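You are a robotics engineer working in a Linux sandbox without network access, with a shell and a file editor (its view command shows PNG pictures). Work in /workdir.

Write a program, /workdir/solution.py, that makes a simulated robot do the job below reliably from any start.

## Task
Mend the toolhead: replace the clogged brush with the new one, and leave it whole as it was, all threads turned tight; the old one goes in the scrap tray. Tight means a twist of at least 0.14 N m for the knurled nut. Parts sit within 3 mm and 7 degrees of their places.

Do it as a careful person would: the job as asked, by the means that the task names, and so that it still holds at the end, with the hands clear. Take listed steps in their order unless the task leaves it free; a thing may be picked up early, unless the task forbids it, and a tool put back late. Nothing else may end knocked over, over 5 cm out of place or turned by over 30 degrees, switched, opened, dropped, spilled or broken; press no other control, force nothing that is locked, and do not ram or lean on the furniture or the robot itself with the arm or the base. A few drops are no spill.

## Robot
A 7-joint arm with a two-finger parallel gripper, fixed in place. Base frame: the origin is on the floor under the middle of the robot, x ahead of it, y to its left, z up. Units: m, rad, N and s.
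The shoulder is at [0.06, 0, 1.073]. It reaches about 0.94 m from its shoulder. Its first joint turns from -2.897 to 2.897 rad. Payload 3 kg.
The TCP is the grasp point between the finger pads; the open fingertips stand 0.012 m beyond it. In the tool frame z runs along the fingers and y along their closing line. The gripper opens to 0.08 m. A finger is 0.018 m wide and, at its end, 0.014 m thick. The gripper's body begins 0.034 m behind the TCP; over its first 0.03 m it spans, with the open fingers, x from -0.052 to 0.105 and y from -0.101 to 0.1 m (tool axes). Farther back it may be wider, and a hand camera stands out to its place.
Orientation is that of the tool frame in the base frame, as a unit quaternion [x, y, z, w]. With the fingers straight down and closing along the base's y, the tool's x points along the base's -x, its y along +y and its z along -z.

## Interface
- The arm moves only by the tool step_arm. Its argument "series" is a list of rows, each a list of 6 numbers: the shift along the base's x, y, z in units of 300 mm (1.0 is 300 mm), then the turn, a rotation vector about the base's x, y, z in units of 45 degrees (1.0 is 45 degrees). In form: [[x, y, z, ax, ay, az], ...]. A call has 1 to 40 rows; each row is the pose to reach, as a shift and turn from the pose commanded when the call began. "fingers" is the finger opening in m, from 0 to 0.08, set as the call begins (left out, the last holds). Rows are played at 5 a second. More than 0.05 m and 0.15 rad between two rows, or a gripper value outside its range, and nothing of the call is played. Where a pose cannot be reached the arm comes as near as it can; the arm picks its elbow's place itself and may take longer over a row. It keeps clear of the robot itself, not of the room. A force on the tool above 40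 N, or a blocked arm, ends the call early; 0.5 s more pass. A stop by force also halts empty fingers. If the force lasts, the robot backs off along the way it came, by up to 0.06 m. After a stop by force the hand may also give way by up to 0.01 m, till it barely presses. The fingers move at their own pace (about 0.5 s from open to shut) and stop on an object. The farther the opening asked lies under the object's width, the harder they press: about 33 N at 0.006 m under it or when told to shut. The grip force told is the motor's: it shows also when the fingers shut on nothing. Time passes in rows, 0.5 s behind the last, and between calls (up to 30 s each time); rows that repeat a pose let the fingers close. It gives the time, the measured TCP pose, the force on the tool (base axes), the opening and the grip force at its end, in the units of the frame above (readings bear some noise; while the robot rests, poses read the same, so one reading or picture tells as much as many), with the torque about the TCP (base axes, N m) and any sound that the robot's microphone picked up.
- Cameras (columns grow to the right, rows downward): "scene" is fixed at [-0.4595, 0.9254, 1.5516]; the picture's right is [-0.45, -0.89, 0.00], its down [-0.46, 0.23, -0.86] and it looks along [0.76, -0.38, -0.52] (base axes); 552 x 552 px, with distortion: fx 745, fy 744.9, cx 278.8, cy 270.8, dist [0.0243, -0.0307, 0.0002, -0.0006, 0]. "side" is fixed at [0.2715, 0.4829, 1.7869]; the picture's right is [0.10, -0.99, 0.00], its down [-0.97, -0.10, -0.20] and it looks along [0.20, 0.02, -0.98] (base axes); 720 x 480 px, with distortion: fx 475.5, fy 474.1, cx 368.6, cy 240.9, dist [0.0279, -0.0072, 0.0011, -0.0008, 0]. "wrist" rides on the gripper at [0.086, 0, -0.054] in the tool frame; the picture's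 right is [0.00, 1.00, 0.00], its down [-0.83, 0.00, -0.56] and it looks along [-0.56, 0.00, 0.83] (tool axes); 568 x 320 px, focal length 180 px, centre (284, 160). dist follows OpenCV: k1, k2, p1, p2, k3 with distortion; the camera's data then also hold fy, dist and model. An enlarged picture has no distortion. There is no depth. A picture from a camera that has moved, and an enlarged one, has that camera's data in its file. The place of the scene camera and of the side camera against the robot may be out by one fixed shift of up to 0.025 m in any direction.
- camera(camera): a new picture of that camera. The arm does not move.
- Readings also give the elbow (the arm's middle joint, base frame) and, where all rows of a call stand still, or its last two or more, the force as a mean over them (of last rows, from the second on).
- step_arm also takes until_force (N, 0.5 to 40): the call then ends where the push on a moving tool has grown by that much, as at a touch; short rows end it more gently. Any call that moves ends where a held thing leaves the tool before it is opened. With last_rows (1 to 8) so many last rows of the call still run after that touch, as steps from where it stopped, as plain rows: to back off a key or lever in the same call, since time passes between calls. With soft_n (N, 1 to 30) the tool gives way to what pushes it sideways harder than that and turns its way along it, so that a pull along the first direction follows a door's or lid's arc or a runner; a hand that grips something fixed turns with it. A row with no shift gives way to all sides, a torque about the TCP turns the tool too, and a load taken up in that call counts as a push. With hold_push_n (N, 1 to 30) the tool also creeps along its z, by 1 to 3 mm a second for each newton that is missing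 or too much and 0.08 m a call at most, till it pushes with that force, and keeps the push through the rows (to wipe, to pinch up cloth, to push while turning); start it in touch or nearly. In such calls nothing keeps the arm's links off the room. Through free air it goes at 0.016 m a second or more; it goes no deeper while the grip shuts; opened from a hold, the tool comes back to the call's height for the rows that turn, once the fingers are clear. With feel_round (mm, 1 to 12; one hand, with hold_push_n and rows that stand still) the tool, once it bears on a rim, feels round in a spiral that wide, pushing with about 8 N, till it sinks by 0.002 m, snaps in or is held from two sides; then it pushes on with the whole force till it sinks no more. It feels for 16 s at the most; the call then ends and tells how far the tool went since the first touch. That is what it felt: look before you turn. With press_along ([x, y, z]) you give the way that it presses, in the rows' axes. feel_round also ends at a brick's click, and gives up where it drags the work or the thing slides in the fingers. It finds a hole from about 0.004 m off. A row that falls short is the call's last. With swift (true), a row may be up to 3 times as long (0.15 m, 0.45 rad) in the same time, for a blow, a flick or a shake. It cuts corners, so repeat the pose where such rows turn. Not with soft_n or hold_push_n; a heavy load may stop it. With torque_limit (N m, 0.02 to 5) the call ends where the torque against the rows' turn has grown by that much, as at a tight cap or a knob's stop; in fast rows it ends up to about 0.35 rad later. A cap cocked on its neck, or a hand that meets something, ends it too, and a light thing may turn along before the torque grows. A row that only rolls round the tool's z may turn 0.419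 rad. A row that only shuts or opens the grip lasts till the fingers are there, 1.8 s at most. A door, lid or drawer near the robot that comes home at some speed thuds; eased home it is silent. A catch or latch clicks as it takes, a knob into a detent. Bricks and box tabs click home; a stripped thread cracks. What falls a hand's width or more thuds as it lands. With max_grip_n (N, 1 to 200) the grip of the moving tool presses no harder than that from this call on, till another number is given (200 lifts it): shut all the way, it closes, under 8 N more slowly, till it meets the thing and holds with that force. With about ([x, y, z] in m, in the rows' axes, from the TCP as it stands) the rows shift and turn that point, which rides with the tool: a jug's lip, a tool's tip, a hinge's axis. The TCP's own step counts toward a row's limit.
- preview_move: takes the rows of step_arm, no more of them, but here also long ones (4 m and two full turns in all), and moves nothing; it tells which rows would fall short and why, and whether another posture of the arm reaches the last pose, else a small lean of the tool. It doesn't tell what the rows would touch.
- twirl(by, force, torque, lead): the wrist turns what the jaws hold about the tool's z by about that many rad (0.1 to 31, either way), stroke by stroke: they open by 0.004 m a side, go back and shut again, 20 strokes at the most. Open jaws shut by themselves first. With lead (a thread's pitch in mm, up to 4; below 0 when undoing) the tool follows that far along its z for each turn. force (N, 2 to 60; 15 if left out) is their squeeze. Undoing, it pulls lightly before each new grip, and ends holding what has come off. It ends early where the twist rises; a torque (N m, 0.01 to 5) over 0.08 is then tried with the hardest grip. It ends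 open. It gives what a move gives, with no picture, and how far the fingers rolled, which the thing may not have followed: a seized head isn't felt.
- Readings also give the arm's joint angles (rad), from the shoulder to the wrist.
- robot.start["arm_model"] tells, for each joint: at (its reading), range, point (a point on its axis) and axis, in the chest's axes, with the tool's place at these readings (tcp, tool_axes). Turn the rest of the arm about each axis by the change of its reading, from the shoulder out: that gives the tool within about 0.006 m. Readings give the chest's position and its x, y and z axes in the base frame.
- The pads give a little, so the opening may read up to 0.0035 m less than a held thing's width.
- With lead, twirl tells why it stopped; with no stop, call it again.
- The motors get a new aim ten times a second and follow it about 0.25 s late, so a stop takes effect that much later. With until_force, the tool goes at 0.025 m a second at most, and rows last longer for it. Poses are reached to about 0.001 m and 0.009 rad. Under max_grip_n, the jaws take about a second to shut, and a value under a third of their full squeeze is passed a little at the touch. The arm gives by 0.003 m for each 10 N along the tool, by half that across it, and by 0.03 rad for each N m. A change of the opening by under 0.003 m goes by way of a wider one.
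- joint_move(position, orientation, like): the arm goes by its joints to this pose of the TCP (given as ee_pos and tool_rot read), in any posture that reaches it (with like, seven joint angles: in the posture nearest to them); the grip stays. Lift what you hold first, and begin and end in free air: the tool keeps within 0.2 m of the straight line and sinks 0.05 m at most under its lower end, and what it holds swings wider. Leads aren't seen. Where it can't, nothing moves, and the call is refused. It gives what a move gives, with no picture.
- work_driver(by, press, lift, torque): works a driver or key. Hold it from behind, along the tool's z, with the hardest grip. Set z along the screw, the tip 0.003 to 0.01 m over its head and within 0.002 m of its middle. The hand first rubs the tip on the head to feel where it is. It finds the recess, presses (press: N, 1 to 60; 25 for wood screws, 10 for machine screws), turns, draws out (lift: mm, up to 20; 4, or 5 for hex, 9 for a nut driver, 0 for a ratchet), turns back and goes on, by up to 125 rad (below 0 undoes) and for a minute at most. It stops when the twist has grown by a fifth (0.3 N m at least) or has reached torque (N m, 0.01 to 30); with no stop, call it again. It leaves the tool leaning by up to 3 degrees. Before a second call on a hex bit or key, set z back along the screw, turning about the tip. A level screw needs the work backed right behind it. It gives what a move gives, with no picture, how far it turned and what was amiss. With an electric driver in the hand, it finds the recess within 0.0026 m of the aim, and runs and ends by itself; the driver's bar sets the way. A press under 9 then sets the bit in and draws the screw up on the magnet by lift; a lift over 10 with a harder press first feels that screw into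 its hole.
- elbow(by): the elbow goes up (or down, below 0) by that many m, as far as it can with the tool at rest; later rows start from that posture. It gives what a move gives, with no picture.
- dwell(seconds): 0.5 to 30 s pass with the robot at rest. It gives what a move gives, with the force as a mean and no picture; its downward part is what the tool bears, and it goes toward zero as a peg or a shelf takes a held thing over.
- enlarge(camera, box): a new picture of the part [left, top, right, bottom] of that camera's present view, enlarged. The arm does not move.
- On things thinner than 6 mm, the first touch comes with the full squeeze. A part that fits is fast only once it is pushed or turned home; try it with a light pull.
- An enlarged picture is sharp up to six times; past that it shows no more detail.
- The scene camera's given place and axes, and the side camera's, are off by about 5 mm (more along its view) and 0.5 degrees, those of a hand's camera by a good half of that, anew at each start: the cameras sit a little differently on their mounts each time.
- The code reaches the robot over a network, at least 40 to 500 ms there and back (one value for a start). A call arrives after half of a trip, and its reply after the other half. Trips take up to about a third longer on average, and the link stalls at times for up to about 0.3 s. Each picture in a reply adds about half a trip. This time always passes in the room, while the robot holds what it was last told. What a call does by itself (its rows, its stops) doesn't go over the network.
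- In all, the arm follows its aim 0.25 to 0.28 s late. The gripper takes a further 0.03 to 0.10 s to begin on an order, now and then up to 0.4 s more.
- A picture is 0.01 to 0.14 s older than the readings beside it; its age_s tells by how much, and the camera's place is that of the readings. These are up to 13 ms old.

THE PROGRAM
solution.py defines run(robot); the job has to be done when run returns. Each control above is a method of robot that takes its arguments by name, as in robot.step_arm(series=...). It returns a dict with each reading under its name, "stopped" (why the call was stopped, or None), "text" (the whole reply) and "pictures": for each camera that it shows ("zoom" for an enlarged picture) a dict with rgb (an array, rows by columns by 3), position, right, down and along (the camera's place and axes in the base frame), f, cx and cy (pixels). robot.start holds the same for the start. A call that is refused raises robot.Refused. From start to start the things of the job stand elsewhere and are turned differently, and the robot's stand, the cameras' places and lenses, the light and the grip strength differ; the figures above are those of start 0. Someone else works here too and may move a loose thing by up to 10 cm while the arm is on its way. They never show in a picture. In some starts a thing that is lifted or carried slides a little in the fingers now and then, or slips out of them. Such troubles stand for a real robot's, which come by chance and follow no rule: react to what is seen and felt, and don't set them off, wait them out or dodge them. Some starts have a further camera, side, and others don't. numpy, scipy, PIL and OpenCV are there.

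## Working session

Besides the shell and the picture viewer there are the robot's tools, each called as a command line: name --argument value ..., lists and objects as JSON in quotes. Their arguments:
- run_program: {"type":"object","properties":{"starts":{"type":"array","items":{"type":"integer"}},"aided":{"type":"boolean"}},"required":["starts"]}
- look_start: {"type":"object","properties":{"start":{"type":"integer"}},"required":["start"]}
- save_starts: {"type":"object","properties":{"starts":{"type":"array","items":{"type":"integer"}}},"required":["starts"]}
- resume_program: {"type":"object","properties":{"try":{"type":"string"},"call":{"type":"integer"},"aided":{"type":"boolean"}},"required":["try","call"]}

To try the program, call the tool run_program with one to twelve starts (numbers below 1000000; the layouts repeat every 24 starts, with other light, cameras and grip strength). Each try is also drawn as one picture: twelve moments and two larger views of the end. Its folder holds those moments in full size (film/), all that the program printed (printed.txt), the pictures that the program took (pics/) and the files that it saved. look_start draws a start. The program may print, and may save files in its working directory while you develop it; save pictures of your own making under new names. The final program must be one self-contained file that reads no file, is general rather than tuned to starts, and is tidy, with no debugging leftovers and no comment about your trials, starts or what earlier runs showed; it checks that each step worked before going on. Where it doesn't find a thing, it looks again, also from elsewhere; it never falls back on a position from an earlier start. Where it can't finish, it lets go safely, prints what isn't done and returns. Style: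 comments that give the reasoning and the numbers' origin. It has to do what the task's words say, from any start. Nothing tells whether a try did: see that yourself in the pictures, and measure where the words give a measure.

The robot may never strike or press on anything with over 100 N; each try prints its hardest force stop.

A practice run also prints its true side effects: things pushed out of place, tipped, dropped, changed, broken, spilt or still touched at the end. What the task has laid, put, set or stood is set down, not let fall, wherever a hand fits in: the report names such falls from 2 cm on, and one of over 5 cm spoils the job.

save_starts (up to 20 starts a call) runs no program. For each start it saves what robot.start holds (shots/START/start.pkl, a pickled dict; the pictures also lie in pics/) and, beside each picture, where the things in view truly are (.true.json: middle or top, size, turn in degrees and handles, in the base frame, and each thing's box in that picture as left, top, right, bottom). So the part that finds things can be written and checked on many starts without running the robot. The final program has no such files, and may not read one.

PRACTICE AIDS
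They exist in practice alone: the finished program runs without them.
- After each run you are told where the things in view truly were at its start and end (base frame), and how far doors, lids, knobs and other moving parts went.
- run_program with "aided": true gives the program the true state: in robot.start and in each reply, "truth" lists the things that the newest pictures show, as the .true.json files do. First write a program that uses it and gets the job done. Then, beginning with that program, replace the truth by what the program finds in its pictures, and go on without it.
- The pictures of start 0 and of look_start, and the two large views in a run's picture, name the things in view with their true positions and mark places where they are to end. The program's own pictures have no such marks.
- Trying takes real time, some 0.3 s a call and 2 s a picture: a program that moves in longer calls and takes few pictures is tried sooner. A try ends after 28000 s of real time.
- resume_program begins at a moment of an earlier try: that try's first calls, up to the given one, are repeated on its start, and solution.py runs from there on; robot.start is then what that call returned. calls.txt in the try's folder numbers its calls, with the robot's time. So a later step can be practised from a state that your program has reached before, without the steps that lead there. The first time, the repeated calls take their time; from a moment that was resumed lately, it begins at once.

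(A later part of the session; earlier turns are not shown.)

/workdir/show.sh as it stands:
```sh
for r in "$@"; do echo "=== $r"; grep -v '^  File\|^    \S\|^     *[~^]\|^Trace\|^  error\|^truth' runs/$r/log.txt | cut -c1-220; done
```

run_program --starts '[96,99,100,101,102,103,104,105,106,107,121,122]' --aided true

```text
start 96: the program ran to its end; ended at 980 s after 567 calls; force stops 0; side effects: none; picture: runs/032_start96/film.png
truly, at the start (base frame, m): new brush middle [0.364, 0.485, 0.806], turned -29.0 degrees; knurled nut middle [0.474, 0.474, 0.834], turned -45.0 degrees; storage cap middle [0.474, 0.474, 0.849], turned -45.0 degrees; clogged brush middle [0.474, 0.474, 0.832], turned -45.0 degrees; scrap tray top [0.754, 0.394, 0.744], turned -15.0 degrees; toolhead body middle [0.474, 0.474, 0.783], turned -45.0 degrees; brush block middle [0.333, 0.502, 0.766], turned -29.0 degrees; leaflet middle [0.563, 0.721, 0.873], turned -54.0 degrees
truly, at the end (base frame, m): new brush middle [0.474, 0.474, 0.832], turned -67.0 degrees; knurled nut middle [0.473, 0.474, 0.834], turned -72.0 degrees; storage cap middle [0.473, 0.474, 0.849], turned -62.0 degrees; clogged brush middle [0.75, 0.395, 0.752], turned 110.0 degrees; scrap tray top [0.755, 0.392, 0.744], turned -15.0 degrees; scrap tray middle [0.755, 0.392, 0.755], turned -15.0 degrees; toolhead body middle [0.473, 0.474, 0.783], turned -45.0 degrees; leaflet middle [0.563, 0.721, 0.873], turned -54.0 degrees; brush block middle [0.333, 0.502, 0.766], turned -29.0 degrees
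END | Trouble: the fingers missed the nut | Trouble: a part slipped from the fingers | The toolhead is mended, and the old brush is in the tray.

start 99: the program ran to its end; ended at 846 s after 470 calls; force stops 0; side effects: none; picture: runs/032_start99/film.png
truly, at the start (base frame, m): new brush middle [0.47, 0.591, 0.806], turned -57.0 degrees; knurled nut middle [0.474, 0.474, 0.834], turned -45.0 degrees; storage cap middle [0.474, 0.474, 0.849], turned -45.0 degrees; clogged brush middle [0.474, 0.474, 0.832], turned -45.0 degrees; scrap tray top [0.544, 0.29, 0.744], turned -23.0 degrees
truly, at the end (base frame, m): new brush middle [0.472, 0.474, 0.832], turned -53.0 degrees; knurled nut middle [0.473, 0.474, 0.834], turned -42.0 degrees; storage cap middle [0.473, 0.474, 0.849], turned 150.0 degrees; clogged brush middle [0.54, 0.291, 0.752], turned 76.0 degrees; scrap tray top [0.544, 0.29, 0.744], turned -23.0 degrees; scrap tray middle [0.544, 0.29, 0.755], turned -23.0 degrees; toolhead body middle [0.473, 0.474, 0.783], turned -45.0 degrees; brush block middle [0.453, 0.623, 0.766], turned -55.0 degrees
END | Trouble: a part slipped from the fingers | The toolhead is mended, and the old brush is in the tray.

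start 100: the program ran to its end; ended at 1105 s after 512 calls; force stops 0; side effects: none; picture: runs/032_start100/film.png
truly, at the start (base frame, m): new brush middle [0.453, 0.61, 0.806], turned -50.0 degrees; knurled nut middle [0.58, 0.58, 0.834], turned -45.0 degrees; storage cap middle [0.58, 0.58, 0.849], turned -45.0 degrees; clogged brush middle [0.58, 0.58, 0.832], turned -45.0 degrees; scrap tray top [0.776, 0.434, 0.744], turned -17.0 degrees
truly, at the end (base frame, m): new brush middle [0.58, 0.579, 0.832], turned -20.0 degrees; knurled nut middle [0.58, 0.58, 0.834], turned -14.0 degrees; storage cap middle [0.58, 0.58, 0.849], turned 50.0 degrees; clogged brush middle [0.775, 0.441, 0.752], turned 81.0 degrees; scrap tray top [0.777, 0.434, 0.744], turned -17.0 degrees; scrap tray middle [0.777, 0.434, 0.755], turned -17.0 degrees; toolhead body middle [0.58, 0.58, 0.783], turned -45.0 degrees; brush block middle [0.431, 0.637, 0.766], turned -50.0 degrees
END | Trouble: a part slipped from the fingers | The toolhead is mended, and the old brush is in the tray.

start 101: the program ran to its end; ended at 1171 s after 531 calls; force stops 0; side effects: none; picture: runs/032_start101/film.png
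truly, at the start (base frame, m): new brush middle [0.434, 0.784, 0.806], turned -40.0 degrees; knurled nut middle [0.509, 0.58, 0.834], turned -45.0 degrees; storage cap middle [0.509, 0.58, 0.849], turned -45.0 degrees; clogged brush middle [0.509, 0.58, 0.832], turned -45.0 degrees; scrap tray top [0.703, 0.353, 0.744], turned -22.0 degrees
truly, at the end (base frame, m): new brush middle [0.51, 0.58, 0.832], turned -42.0 degrees; knurled nut middle [0.509, 0.58, 0.834], turned -115.0 degrees; storage cap middle [0.509, 0.58, 0.849], turned -25.0 degrees; clogged brush middle [0.704, 0.359, 0.752], turned 59.0 degrees; scrap tray top [0.704, 0.354, 0.744], turned -22.0 degrees; scrap tray middle [0.704, 0.354, 0.755], turned -22.0 degrees; toolhead body middle [0.509, 0.58, 0.783], turned -45.0 degrees; leaflet middle [0.726, 0.662, 0.873], turned -46.0 degrees
END | Trouble: a part slipped from the fingers | The toolhead is mended, and the old brush is in the tray.

start 102: the program ran to its end; ended at 1079 s after 542 calls; force stops 0; side effects: none; picture: runs/032_start102/film.png
truly, at the start (base frame, m): new brush middle [0.396, 0.672, 0.806], turned -34.0 degrees; knurled nut middle [0.544, 0.615, 0.834], turned -45.0 degrees; storage cap middle [0.544, 0.615, 0.849], turned -45.0 degrees; clogged brush middle [0.544, 0.615, 0.832], turned -45.0 degrees; scrap tray top [0.62, 0.39, 0.744], turned -57.0 degrees
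truly, at the end (base frame, m): new brush middle [0.544, 0.616, 0.832], turned -27.0 degrees; knurled nut middle [0.545, 0.615, 0.834], turned -80.0 degrees; storage cap middle [0.545, 0.615, 0.849], turned -35.0 degrees; clogged brush middle [0.618, 0.394, 0.752], turned 29.0 degrees; scrap tray top [0.62, 0.39, 0.744], turned -57.0 degrees; scrap tray middle [0.62, 0.39, 0.755], turned -57.0 degrees; toolhead body middle [0.545, 0.615, 0.783], turned -44.0 degrees; brush block middle [0.367, 0.692, 0.766], turned -33.0 degrees
END | Trouble: a part slipped from the fingers | Trouble: the hand met something on its way down | The toolhead is mended, and the old brush is in the tray.

start 103: the program ran to its end; ended at 638 s after 341 calls; force stops 0; side effects: pen nut on the floor; picture: runs/032_start103/film.png
truly, at the start (base frame, m): new brush middle [0.579, 0.628, 0.806], turned -23.0 degrees; knurled nut middle [0.58, 0.509, 0.834], turned -45.0 degrees; storage cap middle [0.58, 0.509, 0.849], turned -45.0 degrees; clogged brush middle [0.58, 0.509, 0.832], turned -45.0 degrees; scrap tray top [0.743, 0.33, 0.744], turned -34.0 degrees
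truly, at the end (base frame, m): new brush middle [0.579, 0.51, 0.832], turned -18.0 degrees; rubber buffer middle [0.579, 0.509, 0.834], turned -82.0 degrees; brass sleeve middle [0.579, 0.509, 0.846], turned -82.0 degrees; knurled nut middle [0.163, 0.45, 0.016], turned 115.0 degrees; storage cap middle [0.34, 0.685, 0.794], turned -62.0 degrees; clogged brush middle [0.743, 0.333, 0.752], turned 38.0 degrees; scrap tray top [0.743, 0.333, 0.744], turned -34.0 degrees; scrap tray middle [0.743, 0.333, 0.755], turned -34.0 degrees; toolhead body middle [0.58, 0.509, 0.783], turned -44.0 degrees; leaflet middle [0.757, 0.709, 0.873], turned -45.0 degrees; brush block middle [0.547, 0.642, 0.766], turned -23.0 degrees
END | Trouble: a part slipped from the fingers | Stopping: the nut is nowhere to be seen | Not done: the nut is not fitted; the cap is not fitted

start 104: the program ran to its end; ended at 1384 s after 840 calls; force stops 0; side effects: none; picture: runs/032_start104/film.png
truly, at the start (base frame, m): new brush middle [0.447, 0.751, 0.806], turned -40.0 degrees; knurled nut middle [0.474, 0.474, 0.834], turned -45.0 degrees; storage cap middle [0.474, 0.474, 0.849], turned -45.0 degrees; clogged brush middle [0.474, 0.474, 0.832], turned -45.0 degrees; scrap tray top [0.634, 0.337, 0.744], turned -64.0 degrees
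truly, at the end (base frame, m): new brush middle [0.473, 0.474, 0.832], turned -44.0 degrees; knurled nut middle [0.473, 0.474, 0.834], turned 0.0 degrees; storage cap middle [0.473, 0.474, 0.849], turned -54.0 degrees; clogged brush middle [0.648, 0.338, 0.752], turned -140.0 degrees; scrap tray top [0.636, 0.336, 0.744], turned -64.0 degrees; scrap tray middle [0.636, 0.336, 0.755], turned -64.0 degrees; toolhead body middle [0.473, 0.474, 0.783], turned -45.0 degrees; leaflet middle [0.764, 0.632, 0.873], turned -51.0 degrees
END | Trouble: a part slipped from the fingers | Trouble: a part slipped from the fingers | Trouble: a part slipped from the fingers | Trouble: stopped in row 1: the arm was blocked (forearm on something outside); the command | Trouble: stopped in row 1: the arm was blocked (forearm on something outside); the command | Trouble: stopped in row 1: the arm was blocked (forearm on something outside); the command | Trouble: stopped in row 1: the arm was blocked (forearm on something outside); the command | Trouble: stopped in row 1: the arm was blocked (forearm on something outside); the command | Trouble: stopped in row 1: the arm was blocked (forearm on something outside); the command | Trouble: the

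start 105: the program ran to its end; ended at 863 s after 436 calls; force stops 0; side effects: pen body was pushed out of place; old brush is still touched; picture: runs/032_start105/film.png
truly, at the start (base frame, m): new brush middle [0.365, 0.582, 0.806], turned -49.0 degrees; knurled nut middle [0.509, 0.438, 0.834], turned -45.0 degrees; storage cap middle [0.509, 0.438, 0.849], turned -45.0 degrees; clogged brush middle [0.509, 0.438, 0.832], turned -45.0 degrees; scrap tray top [0.738, 0.173, 0.744], turned -10.0 degrees; toolhead body middle [0.509, 0.438, 0.783], turned -45.0 degrees; brush block middle [0.342, 0.609, 0.766], turned -49.0 degrees
truly, at the end (base frame, m): new brush middle [0.365, 0.582, 0.806], turned -49.0 degrees; brass sleeve middle [0.508, 0.437, 0.886], turned -44.0 degrees; knurled nut middle [0.51, 0.438, 0.874], turned -45.0 degrees; storage cap middle [0.175, 0.734, 0.794], turned -58.0 degrees; clogged brush middle [0.509, 0.438, 0.872], turned -45.0 degrees; scrap tray top [0.738, 0.173, 0.744], turned -10.0 degrees; toolhead body middle [0.51, 0.438, 0.823], turned -45.0 degrees; leaflet middle [0.768, 0.51, 0.873], turned -45.0 degrees; brush block middle [0.342, 0.609, 0.766], turned -49.0 degrees; scrap tray middle [0.738, 0.173, 0.755], turned -10.0 degrees
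END | Trouble: the fingers missed the nut | Trouble: the fingers missed the nut | Trouble: the fingers missed the nut | Trouble: the fingers missed the nut | Trouble: the fingers missed the nut | Trouble: the fingers missed the nut | Trouble: the fingers missed the nut | Trouble: the fingers missed the nut | Trouble: the fingers missed the nut | Trouble: the fingers missed the nut | Trouble: the fingers missed the nut | Trouble: the fingers missed the nut | Trouble: the fingers missed the nut | Trouble: the fingers missed the nut | Trouble: the fingers missed the nut | Stopping: too many tries | Not done: the old brush is not in the tray; the new brush is not fitted; the buffer is not

start 106: the program ran to its end; ended at 999 s after 510 calls; force stops 0; side effects: none; picture: runs/032_start106/film.png
truly, at the start (base frame, m): new brush middle [0.326, 0.521, 0.806], turned -84.0 degrees; knurled nut middle [0.438, 0.438, 0.834], turned -45.0 degrees; storage cap middle [0.438, 0.438, 0.849], turned -45.0 degrees; clogged brush middle [0.438, 0.438, 0.832], turned -45.0 degrees; scrap tray top [0.672, 0.322, 0.744], turned -70.0 degrees; toolhead body middle [0.438, 0.438, 0.783], turned -45.0 degrees
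truly, at the end (base frame, m): new brush middle [0.439, 0.438, 0.832], turned -85.0 degrees; knurled nut middle [0.438, 0.439, 0.834], turned -11.0 degrees; storage cap middle [0.438, 0.439, 0.849], turned -65.0 degrees; clogged brush middle [0.67, 0.323, 0.752], turned -143.0 degrees; scrap tray top [0.674, 0.322, 0.744], turned -70.0 degrees; scrap tray middle [0.674, 0.322, 0.755], turned -70.0 degrees; toolhead body middle [0.438, 0.439, 0.783], turned -44.0 degrees; brush block middle [0.322, 0.555, 0.766], turned -84.0 degrees
END | Trouble: a part slipped from the fingers | Trouble: the fingers missed the old brush | The toolhead is mended, and the old brush is in the tray.

start 107: the program ran to its end; ended at 777 s after 407 calls; force stops 0; side effects: none; picture: runs/032_start107/film.png
truly, at the start (base frame, m): new brush middle [0.449, 0.602, 0.806], turned -64.0 degrees; knurled nut middle [0.544, 0.544, 0.834], turned -45.0 degrees; storage cap middle [0.544, 0.544, 0.849], turned -45.0 degrees; clogged brush middle [0.544, 0.544, 0.832], turned -45.0 degrees; scrap tray top [0.793, 0.338, 0.744], turned -32.0 degrees; toolhead body middle [0.544, 0.544, 0.783], turned -45.0 degrees
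truly, at the end (base frame, m): new brush middle [0.545, 0.545, 0.832], turned -64.0 degrees; knurled nut middle [0.544, 0.545, 0.834], turned -40.0 degrees; storage cap middle [0.544, 0.545, 0.849], turned -121.0 degrees; clogged brush middle [0.79, 0.343, 0.752], turned 55.0 degrees; scrap tray top [0.793, 0.337, 0.744], turned -32.0 degrees; scrap tray middle [0.793, 0.337, 0.755], turned -32.0 degrees; toolhead body middle [0.544, 0.545, 0.783], turned -45.0 degrees
END | Trouble: a part slipped from the fingers | The toolhead is mended, and the old brush is in the tray.

start 121: the program ran to its end; ended at 961 s after 460 calls; force stops 0; side effects: none; picture: runs/032_start121/film.png
truly, at the start (base frame, m): new brush middle [0.297, 0.768, 0.806], turned -56.0 degrees; knurled nut middle [0.474, 0.615, 0.834], turned -45.0 degrees; storage cap middle [0.474, 0.615, 0.849], turned -45.0 degrees; clogged brush middle [0.474, 0.615, 0.832], turned -45.0 degrees; scrap tray top [0.695, 0.425, 0.744], turned -37.0 degrees
truly, at the end (base frame, m): new brush middle [0.473, 0.616, 0.832], turned -52.0 degrees; knurled nut middle [0.474, 0.615, 0.834], turned -174.0 degrees; storage cap middle [0.474, 0.615, 0.849], turned -75.0 degrees; clogged brush middle [0.695, 0.426, 0.752], turned 72.0 degrees; scrap tray top [0.696, 0.425, 0.744], turned -37.0 degrees; scrap tray middle [0.696, 0.425, 0.755], turned -37.0 degrees; toolhead body middle [0.474, 0.615, 0.783], turned -45.0 degrees
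END | Trouble: a part slipped from the fingers | The toolhead is mended, and the old brush is in the tray.

start 122: the program ran to its end; ended at 955 s after 458 calls; force stops 0; side effects: none; picture: runs/032_start122/film.png
truly, at the start (base frame, m): new brush middle [0.406, 0.696, 0.806], turned -13.0 degrees; knurled nut middle [0.438, 0.509, 0.834], turned -45.0 degrees; storage cap middle [0.438, 0.509, 0.849], turned -45.0 degrees; clogged brush middle [0.438, 0.509, 0.832], turned -45.0 degrees; scrap tray top [0.559, 0.382, 0.744], turned -18.0 degrees; toolhead body middle [0.438, 0.509, 0.783], turned -45.0 degrees
truly, at the end (base frame, m): new brush middle [0.438, 0.51, 0.832], turned -24.0 degrees; knurled nut middle [0.438, 0.509, 0.834], turned -27.0 degrees; storage cap middle [0.438, 0.509, 0.849], turned -65.0 degrees; clogged brush middle [0.557, 0.378, 0.752], turned 95.0 degrees; scrap tray top [0.553, 0.38, 0.744], turned -19.0 degrees; scrap tray middle [0.553, 0.38, 0.755], turned -19.0 degrees; toolhead body middle [0.438, 0.509, 0.783], turned -45.0 degrees; brush block middle [0.372, 0.704, 0.766], turned -13.0 degrees
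END | Trouble: a part slipped from the fingers | The toolhead is mended, and the old brush is in the tray.
```

```bash
cd /workdir && bash show.sh 032_start105 | sed -n 18,85p | cut -c1-200
```

```text
  #53 lowered cap off [-0.2  0.1 -5.7]
  #56 measure cap ok sup 0.35  d=[ 3.4 -2.1 -0. ] err [ 3.5 -1.2  6.9] tilt 0/0
== nut_off call 56 t 116 real 198 cpu 24 
  #60 glance moved=False {'tray': 'err [-3.5  5.7  5.6] tilt 0/0'}
  #60 at [0.5097 0.4368 0.8695] yaw -41 (rel -85) tilt 0 slack 0.176
  #61 measure nut ok sup 0.60  d=[-3.   2.8 -0. ] err [-2.3  1.5  6.4] tilt 0/0
Trouble: the fingers missed the nut
   #73 elbow [0.1705, 0.1652, 1.3343] [1.138, 0.41, -0.398, 1.895, 0.211, 0.876, 1.346] None
   #73 elbow p=[0.5099, 0.4374, 0.9416] w=0.0213/0.1 F=[0.0, -0.2, 0.3]  {'out of reach, approached as far as the arm can': 'row 1'}
== find nut call 73 t 148 real 227 cpu 26 lost ['nut']
  #77 glance moved=False {'tray': 'err [-3.5  5.7  5.6] tilt 0/0'}
  #79 glance moved=False {'tray': 'err [-3.5  5.7  5.6] tilt 0/0', 'block': 'err [-1.8 -5.7  6.5] tilt 0/0'}
  #79 on_posts nut [([0.51, 0.437, 0.84], 'err [ 0.7 -1.2  6.5] tilt 0/0')]
  #84 locate nut ok sup 0.85  d=[ 2.8 -2.  -6.6] err [ 0.6 -0.3 -0.2] tilt 0/0
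== nut_off call 84 t 176 real 251 cpu 29 
  #86 glance moved=False {'tray': 'err [-3.5  5.7  5.6] tilt 0/0', 'block': 'err [-1.8 -5.7  6.5] tilt 0/0'}
  #86 at [0.5097 0.4368 0.8695] yaw -41 (rel -85) tilt 0 slack 0.176
  #87 measure nut ok sup 0.97  d=[-0.7 -0.3  0. ] err [-0.1 -0.6 -0.2] tilt 0/0
Trouble: the fingers missed the nut
   #99 elbow [0.1773, 0.1584, 1.3313] [1.066, 0.398, -0.318, 1.899, 0.157, 0.869, 1.381] None
   #99 elbow p=[0.5094, 0.4368, 0.9415] w=0.0214/0.1 F=[0.1, -0.1, 0.4]  {'out of reach, approached as far as the arm can': 'row 1'}
== find nut call 99 t 199 real 271 cpu 30 lost ['nut']
  #102 glance moved=False {'tray': 'err [-3.5  5.7  5.6] tilt 0/0', 'block': 'err [-1.8 -5.7  6.5] tilt 0/0'}
  #104 glance moved=False {'tray': 'err [-3.5  5.7  5.6] tilt 0/0', 'block': 'err [-1.8 -5.7  6.5] tilt 0/0'}
  #104 on_posts nut [([0.51, 0.437, 0.84], 'err [ 0.7 -1.2  6.5] tilt 0/0')]
  #109 locate nut ok sup 0.89  d=[0.7 0.2 0. ] err [ 0.6 -0.4 -0.2] tilt 0/0
== nut_off call 109 t 227 real 295 cpu 33 
  #111 glance moved=False {'tray': 'err [-3.5  5.7  5.6] tilt 0/0', 'block': 'err [-1.8 -5.7  6.5] tilt 0/0'}
  #111 at [0.5097 0.4368 0.8695] yaw -41 (rel -85) tilt 0 slack 0.176
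  #112 measure nut ok sup 0.97  d=[-0.6 -0.1  0. ] err [ 0.  -0.5 -0.2] tilt 0/0
Trouble: the fingers missed the nut
   #124 elbow [0.1801, 0.1578, 1.336] [1.038, 0.393, -0.288, 1.904, 0.141, 0.86, 1.393] None
   #124 elbow p=[0.5093, 0.4364, 0.9412] w=0.0214/0.1 F=[0.0, -1.3, -0.4]  {'out of reach, approached as far as the arm can': 'row 1'}
== find nut call 124 t 249 real 316 cpu 34 lost ['nut']
  #128 glance moved=False {'tray': 'err [-3.5  5.7  5.6] tilt 0/0', 'block': 'err [-1.8 -5.7  6.5] tilt 0/0'}
  #131 glance moved=False {'tray': 'err [-3.5  5.7  5.6] tilt 0/0', 'block': 'err [-1.8 -5.7  6.5] tilt 0/0'}
  #131 on_posts nut [([0.51, 0.437, 0.84], 'err [ 0.7 -1.2  6.5] tilt 0/0')]
  #136 locate nut ok sup 0.87  d=[ 0.6  0.1 -0.1] err [ 0.7 -0.4 -0.2] tilt 0/0
== nut_off call 136 t 279 real 341 cpu 37 
  #139 glance moved=False {'tray': 'err [-3.5  5.7  5.6] tilt 0/0', 'block': 'err [-1.8 -5.7  6.5] tilt 0/0'}
  #139 at [0.5097 0.4368 0.8695] yaw -41 (rel -85) tilt 0 slack 0.176
  #140 measure nut ok sup 0.96  d=[-0.6 -0.3  0. ] err [ 0.  -0.7 -0.2] tilt 0/0
Trouble: the fingers missed the nut
   #151 elbow [0.1832, 0.1519, 1.3327] [0.983, 0.389, -0.23, 1.899, 0.124, 0.866, 1.403] None
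   #151 elbow p=[0.5094, 0.4365, 0.9408] w=0.0216/0.1 F=[0.1, 0.7, -0.1]  {'out of reach, approached as far as the arm can': 'row 1'}
== find nut call 151 t 302 real 363 cpu 38 lost ['nut']
  #154 glance moved=False {'tray': 'err [-3.5  5.7  5.6] tilt 0/0', 'block': 'err [-1.8 -5.7  6.5] tilt 0/0'}
  #157 glance moved=False {'tray': 'err [-3.5  5.7  5.6] tilt 0/0', 'block': 'err [-1.8 -5.7  6.5] tilt 0/0'}
  #157 on_posts nut [([0.51, 0.437, 0.84], 'err [ 0.7 -1.2  6.5] tilt 0/0')]
  #162 locate nut ok sup 0.91  d=[ 0.6 -0.2  0.6] err [ 0.3 -0.6  0.4] tilt 1/0
== nut_off call 162 t 330 real 383 cpu 41 
  #165 glance moved=False {'tray': 'err [-3.5  5.7  5.6] tilt 0/0', 'block': 'err [-1.8 -5.7  6.5] tilt 0/0'}
  #165 at [0.5097 0.4368 0.8695] yaw -41 (rel -85) tilt 0 slack 0.176
  #166 measure nut ok sup 0.94  d=[-0.1 -0.1  0. ] err [ 0.2 -0.7  0.4] tilt 1/0
Trouble: the fingers missed the nut
   #177 elbow [0.1837, 0.1505, 1.334] [0.955, 0.384, -0.199, 1.904, 0.099, 0.86, 1.415] None
   #177 elbow p=[0.5095, 0.4362, 0.9416] w=0.0212/0.0 F=[-0.1, -0.5, -0.9]  {'out of reach, approached as far as the arm can': 'row 1'}
== find nut call 177 t 353 real 401 cpu 42 lost ['nut']
  #181 glance moved=False {'tray': 'err [-3.5  5.7  5.6] tilt 0/0', 'block': 'err [-1.8 -5.7  6.5] tilt 0/0'}
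  #184 glance moved=False {'tray': 'err [-3.5  5.7  5.6] tilt 0/0', 'block': 'err [-1.8 -5.7  6.5] tilt 0/0'}
  #184 on_posts nut [([0.51, 0.437, 0.84], 'err [ 0.7 -1.2  6.5] tilt 0/0')]
  #189 locate nut ok sup 0.89  d=[ 0.1  0.8 -0.4] err [ 0.5 -0.3  0.1] tilt 0/0
== nut_off call 189 t 382 real 424 cpu 45 
  #192 glance moved=False {'tray': 'err [-3.5  5.7  5.6] tilt 0/0', 'block': 'err [-1.8 -5.7  6.5] tilt 0/0'}
  #192 at [0.5097 0.4368 0.8695] yaw -41 (rel -85) tilt 0 slack 0.176
  #193 measure nut ok sup 0.96  d=[-0.4 -0.3  0. ] err [ 0.1 -0.6  0.1] tilt 0/0
Trouble: the fingers missed the nut
   #204 elbow [0.1883, 0.1464, 1.3339] [0.934, 0.386, -0.173, 1.899, 0.086, 0.866, 1.429] None
```

```bash
cd /workdir && bash show.sh 032_start104 | awk '/INJECTED/{f=1} f' | grep -v "TOUCH\|glance moved=False" | cut -c1-210 | head -150
```

```text
   #175 INJECTED DROP at [0.4346, 0.597, 0.9371]
Trouble: a part slipped from the fingers
   #178 dwell p=[0.4344, 0.5968, 0.937] w=0.0000/24.0 F=[0.02, -0.07, 0.0]  
   #180 elbow [0.1498, 0.2044, 1.3126] [1.276, 0.499, -0.298, 1.888, -1.475, 0.323, -1.182] None
   #180 elbow p=[0.4342, 0.5965, 0.9377] w=0.0449/0.0 F=[0.6, -0.6, 0.6]  {'out of reach, approached as far as the arm can': 'row 1'}
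== find sleeve call 180 t 353 real 610 cpu 34 lost ['buffer', 'sleeve']
  #186 on_posts sleeve [([0.474, 0.473, 0.835], 'err [-114.  -180.8   89.4] tilt 0/180')]
  #190 locate sleeve NO sup 0.44  d=[  33.2 -122.2 -113.9] err [-120.1 -179.6   82.8] tilt 6/180
  #190 on_floor sleeve r=0.200 [([0.589, 0.657, 0.745], 'err [ 1.1  2.6 -0.6] tilt 0/180')]
  #196 on_floor sleeve r=0.012 [([0.587, 0.655, 0.745], 'err [-0.9  0.6 -0.6] tilt 0/180')]
  #196 locate sleeve ok sup 0.87 [0.52] d=[ 153.5   57.8 -197.8] err [-0.4  0.3 -1.1] tilt 2/180
== find buffer call 196 t 390 real 640 cpu 39 lost ['buffer']
  #200 on_posts buffer [([0.474, 0.473, 0.833], 'err [   9.  -135.8   82.4] tilt 0/90'), ([0.588, 0.655, 0.733], 'err [122.6  45.7 -18.1] tilt 2/90')]
  #205 locate buffer NO sup 0.49  d=[  40.8 -129.1 -102.5] err [  10.  -141.6   77.1] tilt 2/90
  #210 locate buffer NO sup 0.50  d=[ 153.    61.8 -191.7] err [122.1  49.  -12.1] tilt 4/90
  #210 on_floor buffer r=0.200 [([0.464, 0.607, 0.75], 'err [-0.9 -2.4 -1. ] tilt 90/90'), ([0.634, 0.437, 0.754], 'err [ 169.1 -172.4    3. ] tilt 90/90')]
  #214 on_floor buffer r=0.012 [([0.466, 0.609, 0.75], 'err [ 1.1 -0.4 -1. ] tilt 90/90')]
  #214 locate buffer ok sup 0.90 [0.74] d=[  26.    10.1 -175.6] err [ 0.5 -0.  -1.5] tilt 88/90
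== take old brush call 214 t 439 real 684 cpu 46 
  #217 at [0.474  0.4732 0.8595] yaw 4 (rel -45) tilt -45 slack 0.251
  #218 measure old brush ok sup 0.87  d=[ 1.4 -0.2  0. ] err [ 0.4 -1.  -1. ] tilt 0/0
  #228 shut ['old brush'] w 0.0067 [ 0.0634 -0.      0.0641] [-0.7   0.   -0.71]
== into_tray call 235 t 467 real 714 cpu 47 
  #236 held old brush sup 0.89 dfoot=[-0.6 -0.1 -0.3] swing 0.003 side -0.000 err [ 0.8 -0.6 -0.8] tilt 0/0
  #240 at [0.6551 0.3194 0.7605] yaw -45 (rel -73) tilt 36 slack 0.068
  #241 measure tray ok sup 0.75  d=[-1.2 -3.2  0. ] err [ 0.1 -1.6 -1.3] tilt 0/0
  #242 held old brush sup 0.87 dfoot=[-0.2  0.1  0.4] swing 0.005 side -0.002 err [-0.5  0.2 -0.9] tilt 80/80
  #257 measure old brush ok sup 0.84  d=[19.  7. -0.] err [-0.7 -0.8  0.9] tilt 96/96
== take new brush call 257 t 504 real 762 cpu 51 
     best cost 2.1 [0.4459 0.7502 0.8425 4.1501 0.3   ]
  #260 at [0.4459 0.7502 0.8425] yaw 208 (rel 145) tilt 32 slack 0.033
  #261 measure new brush ok sup 0.93  d=[ 1.5 -0.1  0. ] err [ 0.4 -0.9 -1. ] tilt 0/0
  #272 shut ['new brush'] w 0.0060 [-0.0526 -0.      0.085 ] [ 0.53  0.   -0.85]
== brush_in call 280 t 538 real 788 cpu 53 
  #282 at [0.4738 0.4731 0.8695] yaw 204 (rel 155) tilt 32 slack 0.257
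  #283 measure dock ok sup 0.99  d=[-0.1  0.   0. ] err [-0.1 -0.8 -0.5] tilt 0/0
  #284 held new brush sup 0.90 dfoot=[-0.6 -0.3  0.2] swing -0.006 side 0.003 err [-0.3 -0.9 -2.6] tilt 1/1
  #289 held new brush sup 0.87 dfoot=[ 0.1 -0.3  0.1] swing -0.002 side 0.005 err [-0.5 -0.5 -2.6] tilt 0/1
  #299 lowered new brush off [ 0.3  0.  -1.1]
  #303 measure new brush ok sup 0.81  d=[1.3 0.  0. ] err [ 0.2  0.3 -1. ] tilt 0/0
== take buffer call 303 t 568 real 819 cpu 55 
     best cost 6.0 [0.4656 0.609  0.753  0.3962 0.    ]
     best cost 29.8 [0.4654 0.6089 0.7549 3.5378 0.25  ]
     best cost 29.8 [ 0.4656  0.609   0.7549  0.3962 -0.25  ]
     best cost 29.8 [0.4654 0.6089 0.7559 3.5378 0.5   ]
     best cost 29.8 [0.4654 0.6089 0.7559 3.5378 0.8   ]
     best cost 3.6 [0.4655 0.609  0.753  3.9878 0.    ]
     best cost 8.0 [0.4655 0.609  0.7549 3.9878 0.25  ]
     best cost 5.4 [ 0.4655  0.609   0.7549  3.9878 -0.25  ]
     best cost 29.8 [0.4655 0.609  0.7559 3.0878 0.5   ]
     best cost 29.8 [0.4655 0.609  0.7559 3.0878 0.8   ]
     best cost 7.0 [0.4655 0.609  0.753  2.6378 0.    ]
     best cost 6.9 [ 0.4655  0.609   0.7549 -0.5038  0.25  ]
     best cost 6.8 [ 0.4655  0.609   0.7549  2.6378 -0.25  ]
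     best cost 29.8 [0.4655 0.609  0.7559 2.6378 0.5   ]
     best cost 29.8 [0.4655 0.609  0.7559 2.6378 0.8   ]
  #305 at [0.4655 0.609  0.753 ] yaw 228 (rel 172) tilt 0 slack 0.062
  #306 measure buffer ok sup 0.93 [0.96] d=[-0.2 -0.1 -0. ] err [ 0.4 -0.2 -1.5] tilt 88/90
  #322 shut ['buffer'] w 0.0227 [-0.0045 -0.0025  0.0038] [ 0.89  0.45 -0.03]
== lay_handy buffer call 330 t 607 real 849 cpu 57 
  #331 held buffer sup 0.94 dfoot=[-1.1 -0.4 -1.1] swing 0.016 side 0.450 err [-0.5 -1.  -0.1] tilt 89/89
  #333 at [0.7852 0.1346 0.7537] yaw 136 (rel 125) tilt -1 slack 0.054
  #334 held buffer sup 0.87 dfoot=[ 0.6 -0.2 -0.6] swing 0.018 side 0.450 err [ 0.6 -0.  -0.3] tilt 91/88
  #348 measure buffer ok sup 0.93 [0.96] d=[ 1.1 -1.  -0. ] err [ 0.4 -0.9 -1. ] tilt 90/90
== take buffer call 348 t 638 real 879 cpu 60 
  #351 at [0.7863 0.1343 0.7559] yaw 110 (rel 100) tilt 46 slack 0.053
  #352 measure buffer ok sup 0.94 [0.94] d=[-0.  -0.2 -0. ] err [ 0.4 -1.1 -1. ] tilt 90/90
  #366 shut ['buffer'] w 0.0200 [0.0003 0.     0.0076] [-0.69  0.   -0.72]
   #370 step_arm p=[0.7869, 0.1324, 0.8309] w=0.0001/26.1 F=[-0.7, -0.6, 0.5] stopped in row 2: the held thing left the tool 
Trouble: a part slipped from the fingers
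   #371 dwell p=[0.7871, 0.1327, 0.8313] w=0.0001/26.1 F=[-0.2, -0.17, -0.07]  
   #377 elbow [0.3153, 0.1095, 1.2428] [0.461, 0.773, -0.157, 1.377, -0.787, 1.134, -1.183] None
   #377 elbow p=[0.7871, 0.1333, 0.9371] w=0.0447/0.1 F=[0.5, -0.3, 0.2]  {'out of reach, approached as far as the arm can': 'row 1'}
== find buffer call 377 t 678 real 908 cpu 62 lost ['buffer']
  #382 on_posts buffer [([0.588, 0.655, 0.733], 'err [-170.4  463.7  -13.1] tilt 2/0')]
  #386 locate buffer NO sup 0.47  d=[-202.8  530.5  -92.9] err [-171.3  466.7   -6.8] tilt 4/0
  #386 on_floor buffer r=0.200 [([0.759, 0.187, 0.745], 'err [ 1.1 -3.6 -0.6] tilt 0/0'), ([0.709, 0.282, 0.754], 'err [-48.9  91.4   8. ] tilt 90/0')]
  #390 on_floor buffer r=0.012 [([0.759, 0.189, 0.745], 'err [ 1.1 -1.6 -0.6] tilt 0/0')]
  #390 locate buffer ok sup 0.95 [0.95] d=[-30.7  63.2 -86.8] err [ 0.3 -0.6 -0.7] tilt 2/0
== take buffer call 390 t 716 real 940 cpu 68 
  #392 at [0.7582 0.1902 0.756 ] yaw -70 (rel -85) tilt 40 slack 0.039
  #393 measure buffer ok sup 0.96 [0.98] d=[ 0.  -0.1  0. ] err [ 0.3 -0.7 -0.7] tilt 2/0
  #408 shut ['buffer'] w 0.0202 [-0.0108  0.      0.0125] [ 0.62  0.   -0.78]
== rings_on call 416 t 752 real 975 cpu 70 
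  #418 at [0.4747 0.4738 0.844 ] yaw -46 (rel -95) tilt 38 slack 0.168
  #419 measure new brush ok sup 0.91  d=[ 0.1 -0.7  0. ] err [ 0.3 -0.5 -0.9] tilt 0/0
  #420 held buffer sup 0.97 dfoot=[ 0.5 -0.1 -0.9] swing 0.056 side 0.000 err [ 0.1 -0.8 -0.3] tilt 3/1
  #434 lowered buffer off [0.4 0.3 6.9]
  #440 measure buffer ok sup 0.91 [0.91] d=[-0.3 -0.7  0. ] err [-0.  -1.2 -0.6] tilt 0/0
== take sleeve call 440 t 783 real 1020 cpu 72 
     best cost 36.7 [0.5876 0.6541 0.756  3.9467 0.7   ]
     best cost 77.8 [0.5876 0.6541 0.7552 3.5976 0.3   ]
  #443 at [0.5876 0.6541 0.756 ] yaw 226 (rel 175) tilt 40 slack 0.040
  #444 measure sleeve ok sup 0.93 [0.82] d=[ 0.3 -0.   0. ] err [-0.1  0.2 -1.1] tilt 2/180
   #455 step_arm p=[0.5898, 0.6583, 0.8471] w=0.0450/0.0 F=[-1.3, 0.4, -0.6] stopped in row 1: the arm was blocked (forearm on something outside) 
Trouble: stopped in row 1: the arm was blocked (forearm on something outside); the commanded pose is now the measured one
   #460 elbow [0.2618, 0.2176, 1.2143] [0.784, 0.873, 0.11, 1.372, -0.487, 0.201, -2.677] None
   #460 elbow p=[0.5898, 0.6586, 0.9369] w=0.0601/0.0 F=[-0.4, 0.0, -0.5]  {'out of reach, approached as far as the arm can': 'row 1'}
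== take sleeve call 460 t 812 real 1050 cpu 73 
     best cost 39.6 [0.588  0.654  0.756  3.9463 0.7   ]
     best cost 77.8 [0.588  0.654  0.7552 3.5973 0.3   ]
  #462 at [0.588 0.654 0.756] yaw 226 (rel 175) tilt 40 slack 0.040
  #463 measure sleeve ok sup 0.94 [0.81] d=[ 0.1 -0.2  0. ] err [ 0.   0.1 -1.1] tilt 2/180
   #472 step_arm p=[0.5908, 0.6576, 0.839] w=0.0453/0.0 F=[0.5, 0.2, 0.1] stopped in row 1: the arm was blocked (forearm on something outside) 
Trouble: stopped in row 1: the arm was blocked (forearm on something outside); the commanded pose is now the measured one
   #478 elbow [0.2669, 0.2134, 1.2116] [0.764, 0.88, 0.133, 1.358, -0.513, 0.216, -2.667] None
   #478 elbow p=[0.5919, 0.6586, 0.9373] w=0.0603/0.0 F=[-0.3, -0.7, -0.4]  {'out of reach, approached as far as the arm can': 'row 1'}
== take sleeve call 478 t 835 real 1072 cpu 74 
     best cost 42.4 [0.588  0.6539 0.756  3.9461 0.7   ]
     best cost 77.8 [0.588  0.6539 0.7552 3.5971 0.3   ]
  #480 at [0.588  0.6539 0.756 ] yaw 226 (rel 175) tilt 40 slack 0.040
  #481 measure sleeve ok sup 0.94 [0.82] d=[-0.2  0.2  0. ] err [-0.2  0.3 -1.1] tilt 2/180
   #493 step_arm p=[0.5913, 0.658, 0.8399] w=0.0451/0.1 F=[-0.2, 0.4, -0.2] stopped in row 1: the arm was blocked (forearm on something outside) 
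Trouble: stopped in row 1: the arm was blocked (forearm on something outside); the commanded pose is now the measured one
   #499 elbow [0.2659, 0.2128, 1.2106] [0.752, 0.88, 0.15, 1.358, -0.548, 0.216, -2.646] None
   #499 elbow p=[0.5903, 0.6589, 0.9364] w=0.0598/0.0 F=[0.6, 0.5, -0.4]  {'out of reach, approached as far as the arm can': 'row 1'}
== take sleeve call 499 t 862 real 1094 cpu 76 
     best cost 45.6 [0.5879 0.6541 0.756  3.9465 0.7   ]
     best cost 77.8 [0.5879 0.6541 0.7552 3.5974 0.3   ]
  #502 at [0.5879 0.6541 0.756 ] yaw 226 (rel 175) tilt 40 slack 0.040
  #503 measure sleeve ok sup 0.93 [0.82] d=[ 0.2 -0.2  0. ] err [ 0.1  0.1 -1.1] tilt 2/180
   #514 step_arm p=[0.5928, 0.6593, 0.8414] w=0.0452/0.2 F=[0.2, 0.4, 0.6] stopped in row 1: the arm was blocked (forearm on something outside) 
Trouble: stopped in row 1: the arm was blocked (forearm on something outside); the commanded pose is now the measured one
   #520 elbow [0.2669, 0.2109, 1.2117] [0.745, 0.887, 0.155, 1.349, -0.569, 0.213, -2.635] None
   #520 elbow p=[0.5933, 0.6589, 0.9372] w=0.0598/0.0 F=[-0.7, 1.4, 0.0]  {'out of reach, approached as far as the arm can': 'row 1'}
== take sleeve call 520 t 887 real 1115 cpu 77 
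     best cost 48.4 [0.5881 0.6539 0.756  3.9461 0.7   ]
     best cost 77.8 [0.5881 0.6539 0.7552 3.5971 0.3   ]
  #523 at [0.5881 0.6539 0.756 ] yaw 226 (rel 175) tilt 40 slack 0.040
  #524 measure sleeve ok sup 0.94 [0.79] d=[0.2 0.1 0. ] err [ 0.2  0.3 -1.1] tilt 2/180
   #534 step_arm p=[0.5911, 0.6583, 0.8407] w=0.0450/0.0 F=[-0.2, 0.8, -0.4] stopped in row 1: the arm was blocked (forearm on something outside) 
Trouble: stopped in row 1: the arm was blocked (forearm on something outside); the commanded pose is now the measured one
   #540 elbow [0.2697, 0.2071, 1.2114] [0.733, 0.88, 0.173, 1.361, -0.592, 0.215, -2.621] None
   #540 elbow p=[0.5903, 0.6581, 0.9373] w=0.0599/0.0 F=[0.2, 0.9, 0.1]  {'out of reach, approached as far as the arm can': 'row 1'}
== take sleeve call 540 t 912 real 1136 cpu 79 
     best cost 51.6 [0.5883 0.6541 0.756  3.9461 0.7   ]
     best cost 89.7 [0.5883 0.6541 0.7552 4.1206 0.3   ]
  #543 at [0.5883 0.6541 0.756 ] yaw 226 (rel 175) tilt 40 slack 0.040
  #544 measure sleeve ok sup 0.94 [0.85] d=[-0.3 -0.2  0. ] err [-0.1  0.  -1.1] tilt 2/180
   #553 step_arm p=[0.5918, 0.6584, 0.8408] w=0.0452/0.0 F=[0.5, -0.1, -0.3] stopped in row 1: the arm was blocked (forearm on something outside) 
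Trouble: stopped in row 1: the arm was blocked (forearm on something outside); the commanded pose is now the measured one
   #559 elbow [0.2742, 0.2074, 1.2097] [0.726, 0.885, 0.18, 1.353, -0.618, 0.222, -2.599] None
   #559 elbow p=[0.5919, 0.6583, 0.9379] w=0.0604/0.1 F=[0.5, 0.0, 0.1]  {'out of reach, approached as far as the arm can': 'row 1'}
== take sleeve call 559 t 936 real 1154 cpu 81 
     best cost 53.6 [0.588  0.6538 0.756  3.2481 0.7   ]
     best cost 77.8 [0.588  0.6538 0.7552 3.5971 0.3   ]
  #561 at [0.588  0.6538 0.756 ] yaw 186 (rel 135) tilt 40 slack 0.019
  #562 measure sleeve ok sup 0.91 [0.74] d=[-0.1  0.1  0. ] err [-0.2  0.1 -1.1] tilt 2/180
Trouble: the hand met something on its way down
   #583 elbow [0.214, 0.2622, 1.1968] [1.087, 0.929, -0.206, 1.175, -0.604, 0.675, -1.843] None
```

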